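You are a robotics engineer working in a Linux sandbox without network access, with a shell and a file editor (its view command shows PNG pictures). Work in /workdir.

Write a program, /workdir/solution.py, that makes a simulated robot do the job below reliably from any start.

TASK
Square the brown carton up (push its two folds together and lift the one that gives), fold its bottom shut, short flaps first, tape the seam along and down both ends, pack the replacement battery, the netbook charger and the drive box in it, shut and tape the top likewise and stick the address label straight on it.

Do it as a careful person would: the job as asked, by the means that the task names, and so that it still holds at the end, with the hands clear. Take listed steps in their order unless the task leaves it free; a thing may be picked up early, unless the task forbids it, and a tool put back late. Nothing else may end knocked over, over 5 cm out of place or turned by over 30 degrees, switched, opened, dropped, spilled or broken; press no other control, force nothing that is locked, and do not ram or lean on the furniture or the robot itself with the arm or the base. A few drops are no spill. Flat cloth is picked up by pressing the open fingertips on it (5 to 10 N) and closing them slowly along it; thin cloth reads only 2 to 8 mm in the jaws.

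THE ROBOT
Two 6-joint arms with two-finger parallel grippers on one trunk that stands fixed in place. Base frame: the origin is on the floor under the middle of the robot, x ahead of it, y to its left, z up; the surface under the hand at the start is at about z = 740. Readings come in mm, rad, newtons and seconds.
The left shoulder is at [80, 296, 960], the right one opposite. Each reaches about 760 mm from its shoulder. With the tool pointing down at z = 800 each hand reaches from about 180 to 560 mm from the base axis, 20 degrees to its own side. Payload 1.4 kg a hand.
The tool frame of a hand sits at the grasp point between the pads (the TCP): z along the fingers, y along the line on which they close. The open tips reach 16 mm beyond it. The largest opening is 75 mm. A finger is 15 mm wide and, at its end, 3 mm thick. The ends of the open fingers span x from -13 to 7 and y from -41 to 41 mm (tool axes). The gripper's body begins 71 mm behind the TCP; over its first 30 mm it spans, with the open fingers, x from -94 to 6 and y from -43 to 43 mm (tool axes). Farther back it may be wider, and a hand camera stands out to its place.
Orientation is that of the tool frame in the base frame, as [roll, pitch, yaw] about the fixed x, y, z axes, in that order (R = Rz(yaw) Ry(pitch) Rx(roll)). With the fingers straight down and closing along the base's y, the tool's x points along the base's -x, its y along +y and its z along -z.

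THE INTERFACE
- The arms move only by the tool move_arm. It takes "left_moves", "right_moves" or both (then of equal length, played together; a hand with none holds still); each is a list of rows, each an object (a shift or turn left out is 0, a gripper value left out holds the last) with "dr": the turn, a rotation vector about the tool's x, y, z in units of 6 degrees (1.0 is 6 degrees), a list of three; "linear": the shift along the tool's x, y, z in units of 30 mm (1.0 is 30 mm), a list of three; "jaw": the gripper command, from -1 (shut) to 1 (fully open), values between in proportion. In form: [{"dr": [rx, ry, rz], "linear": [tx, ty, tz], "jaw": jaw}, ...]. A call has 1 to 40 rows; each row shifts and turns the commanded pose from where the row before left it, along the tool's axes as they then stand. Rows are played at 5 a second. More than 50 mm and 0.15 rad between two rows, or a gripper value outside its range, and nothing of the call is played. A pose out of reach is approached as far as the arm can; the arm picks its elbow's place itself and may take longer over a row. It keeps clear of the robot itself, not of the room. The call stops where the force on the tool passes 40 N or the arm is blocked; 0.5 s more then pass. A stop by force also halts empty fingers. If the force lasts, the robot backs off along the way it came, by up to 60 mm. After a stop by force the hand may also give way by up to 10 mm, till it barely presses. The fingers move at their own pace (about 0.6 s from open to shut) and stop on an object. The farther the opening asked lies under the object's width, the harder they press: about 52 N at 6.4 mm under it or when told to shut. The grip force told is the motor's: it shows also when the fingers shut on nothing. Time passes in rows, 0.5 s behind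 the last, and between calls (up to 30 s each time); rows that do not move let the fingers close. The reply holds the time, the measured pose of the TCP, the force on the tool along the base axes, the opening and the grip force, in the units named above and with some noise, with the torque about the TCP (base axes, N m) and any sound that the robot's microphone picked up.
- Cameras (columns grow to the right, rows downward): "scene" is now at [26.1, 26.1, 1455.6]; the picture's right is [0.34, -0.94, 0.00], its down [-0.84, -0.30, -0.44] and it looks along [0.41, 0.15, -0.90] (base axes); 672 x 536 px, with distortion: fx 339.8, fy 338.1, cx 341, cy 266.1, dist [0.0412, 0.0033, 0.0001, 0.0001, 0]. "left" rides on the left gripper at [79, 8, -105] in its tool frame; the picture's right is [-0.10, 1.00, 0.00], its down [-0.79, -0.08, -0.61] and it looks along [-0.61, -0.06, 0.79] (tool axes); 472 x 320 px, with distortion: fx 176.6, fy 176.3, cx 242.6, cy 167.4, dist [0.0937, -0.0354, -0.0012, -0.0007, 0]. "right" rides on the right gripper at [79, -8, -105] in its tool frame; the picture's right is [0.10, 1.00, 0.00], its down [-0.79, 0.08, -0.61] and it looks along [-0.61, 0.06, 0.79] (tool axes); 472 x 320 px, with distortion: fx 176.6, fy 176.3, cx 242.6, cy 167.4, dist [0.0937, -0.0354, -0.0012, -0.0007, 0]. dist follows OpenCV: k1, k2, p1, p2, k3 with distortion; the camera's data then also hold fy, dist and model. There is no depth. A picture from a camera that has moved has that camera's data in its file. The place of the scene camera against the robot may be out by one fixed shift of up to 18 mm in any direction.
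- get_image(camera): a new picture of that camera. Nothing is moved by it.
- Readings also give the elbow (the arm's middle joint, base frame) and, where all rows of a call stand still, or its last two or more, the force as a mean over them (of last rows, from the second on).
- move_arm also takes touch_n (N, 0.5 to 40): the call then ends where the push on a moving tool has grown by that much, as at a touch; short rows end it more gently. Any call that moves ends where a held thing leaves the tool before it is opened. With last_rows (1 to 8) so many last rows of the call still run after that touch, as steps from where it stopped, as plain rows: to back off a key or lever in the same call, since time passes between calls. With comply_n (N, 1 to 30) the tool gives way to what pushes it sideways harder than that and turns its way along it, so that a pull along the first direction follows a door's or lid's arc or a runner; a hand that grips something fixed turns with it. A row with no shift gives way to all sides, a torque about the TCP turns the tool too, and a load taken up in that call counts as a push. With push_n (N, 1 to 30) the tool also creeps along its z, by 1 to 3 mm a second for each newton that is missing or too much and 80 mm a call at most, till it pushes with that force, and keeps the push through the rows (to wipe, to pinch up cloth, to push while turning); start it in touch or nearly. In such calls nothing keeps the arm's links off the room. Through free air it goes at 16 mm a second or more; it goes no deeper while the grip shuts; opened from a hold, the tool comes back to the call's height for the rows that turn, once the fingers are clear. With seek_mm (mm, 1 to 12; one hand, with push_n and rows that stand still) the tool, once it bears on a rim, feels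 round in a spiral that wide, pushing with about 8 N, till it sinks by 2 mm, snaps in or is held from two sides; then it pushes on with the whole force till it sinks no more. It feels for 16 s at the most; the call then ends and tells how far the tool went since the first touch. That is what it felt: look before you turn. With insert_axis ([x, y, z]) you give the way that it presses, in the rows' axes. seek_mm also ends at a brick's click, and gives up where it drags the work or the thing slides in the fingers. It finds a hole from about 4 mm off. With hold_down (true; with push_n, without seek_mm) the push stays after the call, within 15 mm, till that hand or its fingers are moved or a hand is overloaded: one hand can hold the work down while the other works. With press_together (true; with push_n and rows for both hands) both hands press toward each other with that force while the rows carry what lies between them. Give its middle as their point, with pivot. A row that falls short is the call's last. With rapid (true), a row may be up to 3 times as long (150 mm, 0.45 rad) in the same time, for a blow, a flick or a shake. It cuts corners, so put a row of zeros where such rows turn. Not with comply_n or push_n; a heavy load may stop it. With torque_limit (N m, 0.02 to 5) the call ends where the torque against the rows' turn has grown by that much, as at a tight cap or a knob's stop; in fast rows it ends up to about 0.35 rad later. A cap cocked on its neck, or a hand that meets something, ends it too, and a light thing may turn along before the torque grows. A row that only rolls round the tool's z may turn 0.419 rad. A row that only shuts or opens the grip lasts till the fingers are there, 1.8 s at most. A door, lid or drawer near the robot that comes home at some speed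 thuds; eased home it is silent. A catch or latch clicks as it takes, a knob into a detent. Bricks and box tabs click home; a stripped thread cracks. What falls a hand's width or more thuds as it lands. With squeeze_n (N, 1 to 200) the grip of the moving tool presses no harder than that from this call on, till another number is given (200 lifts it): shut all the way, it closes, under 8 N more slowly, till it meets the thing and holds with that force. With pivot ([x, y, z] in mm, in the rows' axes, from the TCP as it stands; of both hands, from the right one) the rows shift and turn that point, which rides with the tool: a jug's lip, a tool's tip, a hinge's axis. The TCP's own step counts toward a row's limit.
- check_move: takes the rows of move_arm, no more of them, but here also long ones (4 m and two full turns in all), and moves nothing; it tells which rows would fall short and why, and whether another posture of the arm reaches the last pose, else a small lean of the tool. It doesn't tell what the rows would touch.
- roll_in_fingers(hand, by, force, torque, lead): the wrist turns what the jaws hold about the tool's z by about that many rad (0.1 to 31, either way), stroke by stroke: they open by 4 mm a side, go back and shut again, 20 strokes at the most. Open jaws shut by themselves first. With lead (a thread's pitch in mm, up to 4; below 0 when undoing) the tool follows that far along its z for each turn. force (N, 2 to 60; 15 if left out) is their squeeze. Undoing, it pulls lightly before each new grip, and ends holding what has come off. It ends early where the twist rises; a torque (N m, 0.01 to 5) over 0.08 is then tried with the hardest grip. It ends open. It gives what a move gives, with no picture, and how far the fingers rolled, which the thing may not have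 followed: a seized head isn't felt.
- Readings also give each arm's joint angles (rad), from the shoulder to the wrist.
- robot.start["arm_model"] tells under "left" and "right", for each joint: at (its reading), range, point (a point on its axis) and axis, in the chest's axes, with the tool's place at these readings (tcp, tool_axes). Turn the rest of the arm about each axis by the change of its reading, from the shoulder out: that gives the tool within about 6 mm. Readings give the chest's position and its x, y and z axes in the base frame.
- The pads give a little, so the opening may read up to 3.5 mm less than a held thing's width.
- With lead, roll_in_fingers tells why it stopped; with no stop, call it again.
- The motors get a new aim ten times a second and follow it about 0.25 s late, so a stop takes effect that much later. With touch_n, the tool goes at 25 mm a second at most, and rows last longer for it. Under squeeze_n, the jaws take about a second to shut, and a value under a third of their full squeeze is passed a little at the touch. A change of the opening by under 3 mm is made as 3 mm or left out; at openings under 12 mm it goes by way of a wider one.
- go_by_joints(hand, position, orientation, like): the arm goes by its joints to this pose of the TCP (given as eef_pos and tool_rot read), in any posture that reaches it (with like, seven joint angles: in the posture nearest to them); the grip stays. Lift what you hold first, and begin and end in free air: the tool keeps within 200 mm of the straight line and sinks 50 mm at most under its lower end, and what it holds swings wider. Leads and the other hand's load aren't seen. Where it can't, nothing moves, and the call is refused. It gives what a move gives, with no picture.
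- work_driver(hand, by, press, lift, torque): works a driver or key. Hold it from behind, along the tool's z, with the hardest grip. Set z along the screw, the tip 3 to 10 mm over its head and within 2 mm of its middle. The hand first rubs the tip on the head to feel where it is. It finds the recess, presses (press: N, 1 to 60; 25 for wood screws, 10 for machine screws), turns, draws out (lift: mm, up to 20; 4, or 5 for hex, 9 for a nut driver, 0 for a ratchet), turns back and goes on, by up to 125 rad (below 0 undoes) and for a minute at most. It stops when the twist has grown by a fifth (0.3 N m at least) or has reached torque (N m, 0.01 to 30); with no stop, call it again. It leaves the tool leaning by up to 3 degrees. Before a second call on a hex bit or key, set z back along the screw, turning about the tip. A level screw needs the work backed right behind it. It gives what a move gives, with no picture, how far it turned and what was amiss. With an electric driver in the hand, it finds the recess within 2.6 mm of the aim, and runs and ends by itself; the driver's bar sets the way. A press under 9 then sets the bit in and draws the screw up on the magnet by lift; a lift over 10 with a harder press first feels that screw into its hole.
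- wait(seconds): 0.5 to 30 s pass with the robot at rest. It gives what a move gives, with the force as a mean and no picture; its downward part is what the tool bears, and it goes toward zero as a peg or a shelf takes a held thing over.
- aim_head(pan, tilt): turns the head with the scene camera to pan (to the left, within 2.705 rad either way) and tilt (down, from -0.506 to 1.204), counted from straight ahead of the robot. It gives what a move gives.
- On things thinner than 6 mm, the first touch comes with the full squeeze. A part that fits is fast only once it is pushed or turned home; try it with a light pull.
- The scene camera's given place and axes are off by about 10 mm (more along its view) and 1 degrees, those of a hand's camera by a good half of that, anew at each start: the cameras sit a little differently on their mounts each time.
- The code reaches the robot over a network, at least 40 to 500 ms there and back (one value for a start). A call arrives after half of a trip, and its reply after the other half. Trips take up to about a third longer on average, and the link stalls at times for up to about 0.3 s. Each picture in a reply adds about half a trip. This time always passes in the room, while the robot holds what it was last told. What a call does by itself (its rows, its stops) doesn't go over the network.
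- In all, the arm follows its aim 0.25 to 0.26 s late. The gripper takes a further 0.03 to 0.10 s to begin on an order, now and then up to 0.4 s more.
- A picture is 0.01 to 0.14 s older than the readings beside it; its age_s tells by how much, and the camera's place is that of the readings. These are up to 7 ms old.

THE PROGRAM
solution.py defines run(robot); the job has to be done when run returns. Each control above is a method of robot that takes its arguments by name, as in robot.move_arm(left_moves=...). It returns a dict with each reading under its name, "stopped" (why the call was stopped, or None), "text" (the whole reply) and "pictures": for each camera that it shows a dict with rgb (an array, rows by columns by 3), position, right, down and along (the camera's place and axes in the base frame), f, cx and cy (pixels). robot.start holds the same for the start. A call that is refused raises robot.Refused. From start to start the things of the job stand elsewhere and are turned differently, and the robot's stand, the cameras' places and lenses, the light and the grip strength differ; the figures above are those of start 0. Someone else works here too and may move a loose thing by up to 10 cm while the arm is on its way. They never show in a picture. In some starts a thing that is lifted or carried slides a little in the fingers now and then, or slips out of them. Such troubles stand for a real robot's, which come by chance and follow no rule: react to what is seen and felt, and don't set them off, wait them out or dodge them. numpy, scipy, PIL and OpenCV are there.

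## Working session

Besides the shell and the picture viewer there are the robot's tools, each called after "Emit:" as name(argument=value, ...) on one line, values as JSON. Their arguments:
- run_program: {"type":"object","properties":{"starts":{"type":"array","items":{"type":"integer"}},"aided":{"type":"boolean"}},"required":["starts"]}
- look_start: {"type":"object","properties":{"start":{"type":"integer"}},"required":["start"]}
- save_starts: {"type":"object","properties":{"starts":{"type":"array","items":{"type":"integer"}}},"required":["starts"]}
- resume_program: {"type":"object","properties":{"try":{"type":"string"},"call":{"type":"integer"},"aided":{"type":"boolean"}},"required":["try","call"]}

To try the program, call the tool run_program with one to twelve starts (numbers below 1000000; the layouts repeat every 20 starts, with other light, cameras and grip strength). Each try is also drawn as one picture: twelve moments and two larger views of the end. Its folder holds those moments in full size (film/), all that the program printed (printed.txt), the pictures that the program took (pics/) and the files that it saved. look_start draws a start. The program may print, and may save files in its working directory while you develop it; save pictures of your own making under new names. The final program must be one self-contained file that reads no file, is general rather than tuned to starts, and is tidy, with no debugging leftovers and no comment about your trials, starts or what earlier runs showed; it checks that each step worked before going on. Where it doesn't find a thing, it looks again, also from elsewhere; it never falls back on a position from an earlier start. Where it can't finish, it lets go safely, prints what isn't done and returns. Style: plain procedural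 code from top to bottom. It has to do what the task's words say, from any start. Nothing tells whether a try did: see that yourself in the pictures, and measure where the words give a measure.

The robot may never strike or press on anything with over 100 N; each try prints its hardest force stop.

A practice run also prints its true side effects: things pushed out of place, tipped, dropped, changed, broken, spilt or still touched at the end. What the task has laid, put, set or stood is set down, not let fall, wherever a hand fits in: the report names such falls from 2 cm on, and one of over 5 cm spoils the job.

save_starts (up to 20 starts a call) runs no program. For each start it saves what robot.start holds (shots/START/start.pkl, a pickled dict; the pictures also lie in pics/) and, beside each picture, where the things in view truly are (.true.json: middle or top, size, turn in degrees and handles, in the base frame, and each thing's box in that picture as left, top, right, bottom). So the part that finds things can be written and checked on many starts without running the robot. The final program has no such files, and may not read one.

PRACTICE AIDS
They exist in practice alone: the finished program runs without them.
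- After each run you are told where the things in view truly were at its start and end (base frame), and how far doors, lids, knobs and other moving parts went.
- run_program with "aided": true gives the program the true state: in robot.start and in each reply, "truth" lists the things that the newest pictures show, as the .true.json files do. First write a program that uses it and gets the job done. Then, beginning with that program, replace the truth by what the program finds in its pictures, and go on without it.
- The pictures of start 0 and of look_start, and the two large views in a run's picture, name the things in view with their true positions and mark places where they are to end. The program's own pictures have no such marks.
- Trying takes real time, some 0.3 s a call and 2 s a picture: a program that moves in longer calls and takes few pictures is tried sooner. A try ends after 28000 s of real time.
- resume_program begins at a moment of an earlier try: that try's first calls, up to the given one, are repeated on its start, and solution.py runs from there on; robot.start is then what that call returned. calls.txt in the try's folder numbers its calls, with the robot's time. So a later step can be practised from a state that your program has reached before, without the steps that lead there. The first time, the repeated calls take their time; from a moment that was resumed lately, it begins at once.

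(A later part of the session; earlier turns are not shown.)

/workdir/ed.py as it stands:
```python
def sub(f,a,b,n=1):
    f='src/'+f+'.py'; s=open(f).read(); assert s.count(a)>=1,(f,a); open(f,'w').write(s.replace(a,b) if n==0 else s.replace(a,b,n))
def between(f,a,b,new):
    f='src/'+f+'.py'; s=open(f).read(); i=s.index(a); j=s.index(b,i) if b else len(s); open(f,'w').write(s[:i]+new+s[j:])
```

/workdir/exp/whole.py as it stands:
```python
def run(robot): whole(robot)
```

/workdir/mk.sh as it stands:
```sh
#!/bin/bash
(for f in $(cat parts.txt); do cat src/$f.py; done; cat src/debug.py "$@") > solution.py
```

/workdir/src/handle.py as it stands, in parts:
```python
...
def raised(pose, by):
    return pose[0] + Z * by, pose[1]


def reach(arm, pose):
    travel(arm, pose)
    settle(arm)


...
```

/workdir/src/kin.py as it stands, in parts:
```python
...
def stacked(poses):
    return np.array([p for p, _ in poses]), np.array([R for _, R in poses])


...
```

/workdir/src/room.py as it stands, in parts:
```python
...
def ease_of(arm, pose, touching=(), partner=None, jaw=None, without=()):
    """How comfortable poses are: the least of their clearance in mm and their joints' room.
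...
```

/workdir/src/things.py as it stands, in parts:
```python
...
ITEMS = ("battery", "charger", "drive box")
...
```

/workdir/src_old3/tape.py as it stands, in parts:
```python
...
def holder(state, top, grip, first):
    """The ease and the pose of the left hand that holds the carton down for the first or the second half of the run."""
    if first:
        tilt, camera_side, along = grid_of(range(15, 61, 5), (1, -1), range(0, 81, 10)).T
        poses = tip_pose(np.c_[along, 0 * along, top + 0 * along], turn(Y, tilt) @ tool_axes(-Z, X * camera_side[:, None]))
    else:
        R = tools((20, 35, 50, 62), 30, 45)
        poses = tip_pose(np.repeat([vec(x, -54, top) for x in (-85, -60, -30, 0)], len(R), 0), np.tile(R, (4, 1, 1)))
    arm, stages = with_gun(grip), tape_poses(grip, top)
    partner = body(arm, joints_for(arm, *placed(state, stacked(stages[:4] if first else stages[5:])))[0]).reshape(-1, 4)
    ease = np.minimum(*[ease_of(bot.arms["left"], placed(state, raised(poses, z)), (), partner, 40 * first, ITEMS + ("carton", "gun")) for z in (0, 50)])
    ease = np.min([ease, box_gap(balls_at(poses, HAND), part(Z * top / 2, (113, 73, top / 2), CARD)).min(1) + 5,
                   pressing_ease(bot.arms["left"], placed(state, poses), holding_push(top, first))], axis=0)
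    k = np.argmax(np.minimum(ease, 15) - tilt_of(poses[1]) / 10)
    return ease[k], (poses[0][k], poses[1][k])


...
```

```bash
cd /workdir && wc -l src/*.py && cat src/tape.py
```

```text
    10 src/cam0.py
    93 src/debug.py
    89 src/edge0.py
   288 src/fold.py
   438 src/handle.py
   119 src/kin.py
   171 src/label.py
   115 src/main.py
   273 src/motion.py
    81 src/motion0.py
   173 src/pack.py
   180 src/room.py
   322 src/square.py
   145 src/survey.py
   240 src/tape.py
   110 src/things.py
    99 src/tip.py
   223 src/vision.py
  3169 total

# ---------------------------------------------------------------- taping
# The tape is laid along +x of the standing carton's frame: up the first end wall, over the top and down the last.

ROLLER = vec(141, -50.3, 29)        # its middle, in the gun's frame
UP_THE_FIRST_END = [(-140, -36, 78, 0, 0), (-134, -36, 78, 0, 0), (-126, -36, 78, 1, 0), (-125, -36, 78, 6, 0), (-125, -26, 76, 6, 1),
                    (-125, -13, 74, 5, 1), (-126, -11, 73, 0, 1), (-126, 18, 72, 0, 0), (-102, 19, 70, 0, 0), (-97, 13, 70, 0, -1),
                    (-95, 12, 69, 1, -6), (-85, 12, 68, 1, -11)]
ALONG_THE_TOP = [(-55, 12, 65, 1, -11), (-20, 12, 60, 1, -11), (15, 12, 55, 1, -11), (55, 12, 49, 1, -11)]
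DOWN_THE_LAST_END = [(85, 12, 45, 1, -10), (98, 12, 44, 1, -6),
                     (100, 13, 43, 0, -1), (112, 17, 42, 0, 0), (130, 12, 42, 0, 0), (129, -14, 42, 0, 0), (125, -17, 42, -1, 0),
                     (125, -19, 42, -6, 0), (125, -32, 43, -6, -1), (125, -44, 44, -6, -1), (126, -42, 46, -1, 0), (127, -40, 58, -1, 0),
                     (135, -40, 72, 0, 0), (160, -35, 72, 0, 0)]


def gun_grip(lean, camera_side, x):
    """A hand's pose on the gun's handle, in the gun's frame."""
    return vec(x, -18, 29), tool_axes(turn(-Y, lean) @ -Z, X * camera_side)


TURNING_GRIPS = [gun_grip(lean, side, x) for side in (-1, 1) for lean, x in ((15, -52), (25, -52), (5, -57), (-5, -63))]
ASTRIDE = np.array([turn(Y, lean) @ tool_axes(-Z, X * side) for lean in range(-45, 46, 15) for side in (1, -1)])     # a finger on each long flap


def rolling(grip, roller, elevation):
    """The hand that holds the gun with its roller at a place and its handle raised by an angle."""
    axes = turn(-Y, elevation) @ axes_of(-X, Z, Y)
    return roller + axes @ (grip[0] - ROLLER), axes @ grip[1]


def tape_poses(grip, top):
    """The hand at the turning points of a run of tape."""
    return [rolling(grip, vec(x, 0, top + z), elevation) for x, z, elevation in (
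        (-138, -40, 78), (-125, -40, 78), (-125, 12, 72), (-85, 12, 68), (-20, 12, 60), (55, 12, 49), (100, 12, 44), (125, 12, 43), (125, -48, 44), (135, -48, 72))]


def with_gun(grip):
    return imagined(bot.arms["right"], holds=held_balls(MODELS["gun"], grip, 40), jaw=22)


def holding_push(state, top, first):
    """The holding hand pushes against the roller, lest the carton tip. It needs more to hold the flaps down too, and on the empty carton."""
    return frame_of(state)[1] @ vec(-1.5 if first else 4, 0, -9 - 4 * first - 3 * (top > 120))


def holder(state, top, grip, first):
    """The ease and the pose of the left hand that holds the carton down for the first or the second half of the run.

    It stays near the seam, or the roller's push would turn the carton about it."""
    if first:
        tilt, camera_side, along = grid_of(range(15, 61, 5), (1, -1), range(0, 81, 10)).T
        poses = tip_pose(np.c_[along, 0 * along, top + 0 * along], turn(Y, tilt) @ tool_axes(-Z, X * camera_side[:, None]))
    else:
        R = tools((20, 35, 50, 62), 30, 45)
        poses = on_spots([vec(x, y, top - 3) for x, y in ((-90, 0), (-60, 0), (-75, -20), (-75, -45))], R)
    arm, stages = with_gun(grip), tape_poses(grip, top)
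    partner = body(arm, joints_for(arm, *placed(state, stacked(stages[:4] if first else stages[5:])))[0]).reshape(-1, 4)
    ease = np.minimum(*[ease_of(bot.arms["left"], placed(state, raised(poses, z)), (), partner, 50 * first, ITEMS + ("carton", "gun")) for z in (0, 70 if first else 50)])
    ease = np.min([ease, box_gap(balls_at(poses, HAND), part(Z * top / 2, (113, 73, top / 2), CARD)).min(1) + 5,
                   pressing_ease(bot.arms["left"], placed(state, poses), holding_push(state, top, first))], axis=0)
    k = np.argmax(np.minimum(ease, 15) - tilt_of(poses[1]) / 10 - np.abs(poses[0] + poses[1] @ TIP)[:, 1] / 5)
    return ease[k], (poses[0][k], poses[1][k])


def work_place():
    """Where the long flaps are best folded and taped, and the grip on the gun for it."""
    states = grid_of(range(380, 501, 15), range(-200, 141, 20), range(140, 181, 5))
    clear, in_way = room_for(states, balls_of([part(Z * 40, (113, 73, 40), CARD)]))
    grips = [gun_grip(lean, 1, -38) for lean in (0, 10, 20)]
    ease = np.array([least_ease(with_gun(grip), states, tape_poses(grip, 164) + tape_poses(grip, 97), 22, (), ("gun",)) for grip in grips])
    score = np.minimum(np.minimum(ease.max(0), clear - 5), 20) - in_way / 2 - np.abs(states[:, 2] - 150 - states[:, 1].clip(0) / 6) / 12
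    score -= (states[:, 1] + 350 - bot.table[1]).clip(0) / 30
    options, flat = [], things["carton"]
    for _ in range(40):
        k = score.argmax()
        grip = grips[ease[:, k].argmax()]
        new_thing("carton", *states[k], model=taped(94))
        rest = min([label_plan()[0] + 5] + [holder(states[k], top, grip, first)[0] for first in (True, False) for top in (164, 97)])
        options.append((min(ease[:, k].max(), clear[k], rest, 14) - len(options) / 20, states[k], grip,ease[:,k],clear[k],rest))
        score = score - (14 - min(rest, 14)) * np.exp(-apart(states, states[k]) / 25) / 2 - 99 * (apart(states, states[k]) == 0)
        if options[-1][0] > 12:
            break
    things["carton"] = flat
    print('work',len(options),*[max(options, key=lambda option: option[0])[i] for i in (1,3,4,5)])
    return max(options, key=lambda option: option[0])[1:3]


def lifting_ease(states, grip):
    poses = placed(states, grip)
    return np.minimum(*[ease_of(bot.arms["right"], pose, ("table",), NOBODY, 50, ITEMS + ("gun", "carton")) for pose in (poses, backed(poses, 55))])


def turning_ease(starts, ends):
    """For each of the turning grips, how well it takes the gun from some states to others."""
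    return np.array([np.minimum(lifting_ease(starts, grip), lifting_ease(ends, grip)) for grip in TURNING_GRIPS])


def gun_home():
    return things["gun"].state if bot.home is None else bot.home


def gun_room(states):
    """How much room the gun has in each of some states. It keeps off the work place, and off the table's unseen part on the right."""
    balls = placed_balls(states, balls_of(MODELS["gun"], 40))
    work = part(vec(*bot.work[:2], TABLE), (150, 120, 99), CARD, 1, turn(Z, bot.work[2]))
    return np.min([box_gap(balls, work), gaps(balls, skip=ITEMS + ("gun", "carton", "table")), on_table(balls) + 40,
                   balls[..., 1] - gun_home()[1] + 195], axis=(0, 2))


def ready_place():
    """Where the gun is laid, turned to the left, so that the hand can take it the way it needs for taping."""
    home = gun_home()
    states = home + grid_of(range(-120, 61, 15), range(-60, 61, 15), range(20, 111, 10))
    ease = np.min([lifting_ease(states, bot.grip), turning_ease(home[None], states).max(0), gun_room(states)], axis=0)
    k=np.argmax(np.minimum(ease, 20) - apart(states, home) / 30); print('ready',home,states[k],ease[k])
    return states[np.argmax(np.minimum(ease, 20) - apart(states, home) / 30)]


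def take_gun(grip):
    left, right = bot.arms.values()
    park(left)
    if not any(take(right, "gun", grip, 50, vec(21.5), 200, (4.5, vec(20, 0, 29))) for _ in range(4)):
        raise Trouble("the tape gun could not be gripped")
    if bot.home is None:
        bot.home = right.held.state
    go(right, *raised(right.goal, 40), step=8)


def turn_gun(goal):
    """Lay the gun down in another state. Where it has fallen badly, it is first drawn nearer or laid down on the way."""
    for _ in range(5):
        now = things["gun"].state
        stop, ease = goal, turning_ease(now[None], goal[None])[:, 0]
        if ease.max() < 0:
            stops = goal + grid_of(range(-60, 91, 30), range(-60, 61, 30), range(-180, 180, 20))
            eases = np.minimum(turning_ease(now[None], stops), np.minimum(turning_ease(stops, goal[None]).max(0), gun_room(stops)))
            stop, ease = stops[eases.max(0).argmax()], eases[:, eases.max(0).argmax()]
        print('turn gun',now,stop,ease)
        if ease.max() < 0:
            slide("gun", np.r_[now[:2] + unit(gun_home()[:2] - now[:2]) * 110, now[2]], [vec(35 + x, 9 + y, 55) for x, y in ((-22, 0), (22, 0), (0, 22), (0, -22))], 0, 7)
            continue
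        clear(placed_balls(stop, balls_of(MODELS["gun"])))
        take_gun(TURNING_GRIPS[np.minimum(ease, 25).argmax()])
        put_down(bot.arms["right"], stop)
        if stop is goal:
            return
    raise Trouble("the tape gun is out of reach")


def roll(state, top, grip, stops, off, rips):
    """Take the roller through stops: its place along the seam and over the top, the handle's rise, and its push along and up.

    off is by how much the pressed roller has been found to run beside its command; it is kept up to date, and so is the carton's place.
    The tape is heard to rip off its roll while it is being laid; rips counts this for the first end, the top and the last end."""
    right = bot.arms["right"]
    for last, stop in zip(stops, stops[1:]):
        (origin, axes), push = frame_of(state), vec(stop[3], 0, stop[4])
        steps = np.linspace(last[:3], stop[:3], int(size((vec(*stop) - last)[:3] * vec(1, 1, 2)) / 5) + 3)[1:]
        path = [placed(state, rolling(grip, vec(x, 0, top + z) - off, elevation)) for x, z, elevation in steps]
        bot.heard = ""
        stopped = follow((right, path, axes @ push), learn=False, rest=2)
        rips[1 + (stop[0] > 120) - (stop[0] < -120)] += bot.heard.count("rip")
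        rips[1] *= "snap" not in bot.heard or stop[0] > 120
        p, R = pose_of(right)
        error = (p + R @ right.point - origin) @ axes - vec(stop[0], 0, top + stop[1])
        print('  ',stop[:2],error.round(),(felt(right)@axes).round())
        if stopped or size(error) > 22:
            raise Trouble("the tape gun ran off its way")
        off += 0.5 * error * (np.abs(push) < 3) * (size(push) >= 3)
        state[:2] += axes[:2, 0] * error[0] * 0.5 * (abs(push[0]) >= 3)


def can_be_taped(state, top):
    return apart(state, bot.work) < 14 or 2 < min(least_ease(with_gun(bot.grip), state[None, :3], tape_poses(bot.grip, top), 22, (), ("gun",))[0],
                                                  *[holder(state[:3], top, bot.grip, first)[0] for first in (True, False)])


def tape():
    """Hold the long flaps shut and run a strip of tape along their seam and down both ends."""
    left, right = bot.arms.values()
    carton = things["carton"]
    if carton.model is not standing:
        return
    if carton.state[6:8].mean() > 70:
        tell_apart(carton.state, [(standing, (carton.state[3], 90, 90, angle, angle, 0)) for angle in (52, 90)])
        carton = things["carton"]
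    carton.state[2] = facing(bot.work, carton.state)[2]
    top, grip = carton.state[3] + 3, bot.grip
    if not can_be_taped(carton.state, top):
        clear(swept(carton.state, bot.work, (113, 73, 30)))
        slide("carton", bot.work, [Z * (top + 12)], 60, 4, ASTRIDE)
    if lifting_ease(things["gun"].state[None], grip)[0] < 0:
        turn_gun(ready_place())
    take_gun(grip)
    for _ in range(3):
        state = carton.state[:3].copy()
        if not can_be_taped(state, top):
            raise Trouble("the carton is out of the tape gun's reach")
        first, second = (placed(state, holder(state, top, grip, first)[1]) for first in (True, False))
        travel(right, placed(state, rolling(grip, vec(-150, 0, top + 25), 75)))
        left.jaw = 68
        reach(left, raised(first, 78))
        if still_there("carton"):
            break
    else:
        raise Trouble("the carton does not stay in its place")
    go(left, *raised(first, 36), step=8)
    left.jaw = 30
    stopped = follow((left, line(left.goal, first, 5), -Z * 7), ramp=68, learn=False) or press(left, [first] * 5, holding_push(state, top, True), slack=True); brief(left); print(tilt_of(first[1]),(first[0]-frame_of(state)[0])@frame_of(state)[1]); cshow('held',DBG.aid)
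    if stopped or lag(left) > 24 or abs(pose_of(left)[0][2] - first[0][2]) > 12:
        raise Trouble("the long flaps could not be held shut")
    carton.state[6:8] = 90
    settle(right)
    grip = grip_seen(right, "gun", grip, ("right", "left", "scene")); heldshow()
    right.point = (ROLLER - grip[0]) @ grip[1]
    for x, z in ((-150, -56), (-140, -36)):
        go(right, *placed(state, rolling(grip, vec(x, 0, top + z), 78)), step=7)
    brief(right); settle(right, within=3); brief(right)
    off, rips = np.zeros((2, 3))
    roll(state, top, grip, UP_THE_FIRST_END, off, rips)
    snap('left','t1')
    let_off(left, Z * 45)
    left.jaw = 0
    park(left)
    roll(state, top, grip, UP_THE_FIRST_END[-1:] + ALONG_THE_TOP, off, rips)
    reach(left, raised(second, 30))
    go(left, *second, step=6, learn=False)
    press(left, [second] * 5, holding_push(state, top, False), slack=True); brief(left); print(tilt_of(second[1]),(second[0]-frame_of(state)[0])@frame_of(state)[1])
    roll(state, top, grip, ALONG_THE_TOP[-1:] + DOWN_THE_LAST_END, off, rips)
    right.point = TIP
    let_off(left, Z * 50)
    park(left)
    carton.state[:3], right.held.grip = state, grip
    bot.rips = np.maximum(bot.rips, rips); print('rips',rips)
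    if (bot.rips < (1, 5, 2)).any():
        raise Trouble("the tape did not stick all the way")
    bot.rips = np.zeros(3)
    new_thing("carton", *state, model=taped(top - 3))
    put_down(right, right.held.state)
    locate("carton")
```

```bash
cd /workdir && cat > tmp/e.py <<'EOF'
from ed import *
sub('tape','partner, 50 * first, ITEMS + ("carton", "gun")) for z in (0, 70 if first else 50)])','partner, 40 * first, ITEMS + ("carton", "gun")) for z in (0, 50)])')
sub('tape','''        reach(left, raised(first, 78))
''','''        reach(left, max((raised(first, z) for z in (78, 68, 58, 50)), key=lambda pose: min(ease_of(left, stacked([pose]), ("carton",), jaw=68)[0], 5)))
''')
EOF
PYTHONPATH=. python tmp/e.py; grep -n "def ease_of" -A22 src/room.py; cat src/main.py
```

```text
83:def ease_of(arm, pose, touching=(), partner=None, jaw=None, without=()):
84-    """How comfortable poses are: the least of their clearance in mm and their joints' room.
85-
86-    The fingers and what they hold may be at the things named in touching; those named in without don't count."""
87-    q, margin = joints_for(arm, *pose)
88-    ease = np.array(np.degrees(margin) * 1.5 - 50 * (margin < 0))
89-    partner = body(other(arm), other(arm).q) if partner is None else partner
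90-    near, clearance = 12 + len(arm.holds), []
91-    for batch in np.array_split(q[margin >= 0], 1 + np.sum(margin >= 0) // 400):
92-        balls = body(arm, batch, jaw)
93-        clearance.append(np.min([gaps(balls[:, :near], partner, touching + without).min(-1), gaps(balls[:, near:], partner, without).min(-1),
94-                                 trunk_gap(arm, batch, jaw) - 5], axis=0))
95-    ease[margin >= 0] = np.minimum(ease[margin >= 0], np.concatenate(clearance))
96-    return ease[()]
97-
98-
99-def pressing_ease(arm, pose, push):
100-    """How well the hand can push with a force: the robot refuses an aim that is near its chest or far from the hand."""
101-    q = joints_for(arm, *pose)[0]
102-    aim = q + extra_aim(arm, q, push)
103-    return np.minimum(trunk_gap(arm, aim, 30), 45 + 4 * size(push) - size(forward(arm.side, aim)[0] - forward(arm.side, q)[0]))
104-
105-

# ---------------------------------------------------------------- the job

def plan_places():
    """Choose the places for the work as if the items were not there; they are moved out of the way."""
    real = dict(things)
    for name in ITEMS:
        del things[name]
    bot.work, bot.grip = work_place()
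    squaring, gun = squaring_place(), new_thing("gun", *ready_place())
    tipping, bot.packing = tipping_place(bot.work), packing_place()
    bot.packing_grips = packing_grips(bot.packing)
    upturned, upright = landing(squaring, 161, bot.work)[3], landing(on_its_side(tipping), 94, bot.packing)[3]
    bot.needed = [placed_balls(squaring, squaring_space()), placed_balls(tipping, tipping_space()), balls_of(parts_of(gun))]
    bot.needed += [swept(a, facing(a, b), (122, 85, 30)) for a, b in (
        (upturned, bot.work), (bot.work, tipping), (upright, bot.packing), (bot.packing, bot.work))]
    things.update(real)


def make_room():
    """Move the items that lie where the carton will be needed, or where it will bar the way to them, while all are still easy to get at."""
    for name in ITEMS:
        now = things[name].state[None]
        if min(item_gap(name, now, zone)[0] for zone in bot.needed) < 10 or awkwardness(name, now) > 8:
            move_item(name, bot.needed[0], None, items_after(name))


def square_up():
    for force in (21, 20, 22, 23):
        carton = things["carton"]
        if carton.model is lying:
            clear(placed_balls(carton.state, squaring_space()))
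        else:
            make_ready_to_square()
        if open_carton(force):
            return
    raise Trouble("the carton does not open")


def stand_on_end():
    carton = things["carton"]
    if carton.model is lying and not stand_up(bot.work if carton.state[3] > 120 else packing_place()):
        raise Trouble("the jaws missed or lost the carton's flap")


def shut_short_flaps():
    if not fold_short_flaps():
        raise Trouble("a short flap did not go down")


def shut_long_flaps():
    if not fold_long_flaps():
        raise Trouble("a long flap did not go down")


def ready_the_gun():
    turn_gun(ready_place())


def put_the_gun_back():
    turn_gun(bot.home)


STEPS = (("plan the work", plan_places), ("make room", make_room), ("square the carton up", square_up), ("stand it bottom up", stand_on_end),
         ("fold the bottom's short flaps", shut_short_flaps), ("fold the bottom's long flaps", shut_long_flaps),
         ("lay the tape gun ready", ready_the_gun), ("tape the bottom", tape), ("tip the carton over", tip_over),
         ("stand it upright", stand_on_end), ("pack it", pack), ("fold the top's short flaps", shut_short_flaps),
         ("fold the top's long flaps", shut_long_flaps), ("tape the top", tape), ("put the tape gun back", put_the_gun_back),
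         ("stick the label on", label))


def let_go():
    """Bring both hands clear, after putting what they hold back where it came from."""
    for arm in bot.arms.values():
        arm.point = TIP
        if not arm.held and arm.jaw < 5 and 0.5 < arm.width < 9:
            set_jaw(arm, 20)
        here = pose_of(arm)
        if gaps(body(arm, arm.q)).min() < 20:
            let_off(arm, Z * 35 - here[1][:, 2] * 25)
    for arm in sorted(bot.arms.values(), key=lambda arm: bool(arm.held)):
        if arm.held:
            put_down(arm, arm.held.state)
        park(arm)


def attempt(step):
    """Do a step, from a fresh look at the table, and try it again if it goes wrong. Tells whether it is done."""
    for _ in range(3):
        try:
            look_round()
            step()
            return True
        except (Trouble, bot.robot.Refused) as trouble:
            print("Trouble:", trouble)
        with suppress(Trouble, bot.robot.Refused):
            let_go()
    return False


def run(robot):
    connect(robot)
    try:
        survey()
    except (Trouble, robot.Refused) as trouble:
        print("Nothing is done:", trouble)
        return
    for k, (_, step) in enumerate(STEPS):
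        if not attempt(step):
            if step is label and any(len(arm.holds) for arm in bot.arms.values()):
                with suppress(Trouble, robot.Refused):
                    return_label()
            print("Not done:", "; ".join(name for name, _ in STEPS[k:]))
            return
    print("The carton is packed, taped and labelled.")
```

```bash
cd /workdir && export OMP_NUM_THREADS=1 OPENBLAS_NUM_THREADS=1 && cat alldry.sh && ./mk.sh exp/whole.py && time ./alldry.sh 3 6 9 11 12 16 17 18
```

```text
#!/bin/bash
export OMP_NUM_THREADS=1 OPENBLAS_NUM_THREADS=1
echo "$@" | tr ' ' '\n' | xargs -P2 -I{} sh -c 'python dry.py {} > tmp/d{}.txt 2>&1'
for s in "$@"; do echo "L$s moves $(grep -c '^move ' tmp/d$s.txt) $(tail -1 tmp/d$s.txt) | $(grep '^work' tmp/d$s.txt | cut -c1-70)"; grep '!!\|Trouble\|Not done\|Error' tmp/d$s.txt | grep -v "take_label.*fixed -\?[0-2] " | cut -c1-150 | head -6; done
L3 moves 3 dry end, calls 465 cpu 47 | work 8 [410.  40. 170.] [-54.8  20.    6. ] 123.21005888312965 13.6033
L6 moves 7 dry end, calls 504 cpu 51 | work 8 [410.  40. 170.] [-54.8  20.    6. ] 123.21005888312965 13.6033
   !! 466 ['take_label', 'label', 'attempt'] ['r'] margin 51 trunk 99 arms 99 fixed 3 
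L9 moves 4 dry end, calls 486 cpu 51 | work 8 [425.  80. 165.] [ 7.8 22.6  6.4] 122.81287475267537 14.7935765
L11 moves 8 dry end, calls 230 cpu 45 | work 9 [410.  40. 170.] [-54.8  20.    6. ] 123.21005888312965 13.6033
Trouble: no room for the battery
Trouble: no room for the battery
Trouble: no room for the battery
Not done 8 tip the carton over
L12 moves 3 dry end, calls 475 cpu 43 | work 1 [425. 120. 170.] [10.9 19.8  7.2] 50.732803215391655 13.2106132
   !! 379 ['go', 'tape', 'attempt'] ['r'] margin 39 trunk 38 arms 99 fixed 2 
   !! 436 ['take_label', 'label', 'attempt'] ['l'] margin 53 trunk 99 arms 99 fixed 3 
L16 moves 5 dry end, calls 486 cpu 53 | work 9 [410.  40. 170.] [-54.8  20.    6. ] 123.21005888312965 13.6033
   !! 448 ['take_label', 'label', 'attempt'] ['r'] margin 53 trunk 99 arms 99 fixed 3 
L17 moves 3 dry end, calls 456 cpu 50 | work 8 [410.  40. 170.] [-54.8  20.    6. ] 123.21005888312965 13.6033
L18 moves 4 dry end, calls 474 cpu 52 | work 9 [410.  40. 170.] [-54.8  20.    6. ] 123.21005888312965 13.6033
   !! 436 ['take_label', 'label', 'attempt'] ['r'] margin 53 trunk 99 arms 99 fixed 3 
real	3m25.264s
user	6m23.820s
sys	0m9.328s
```

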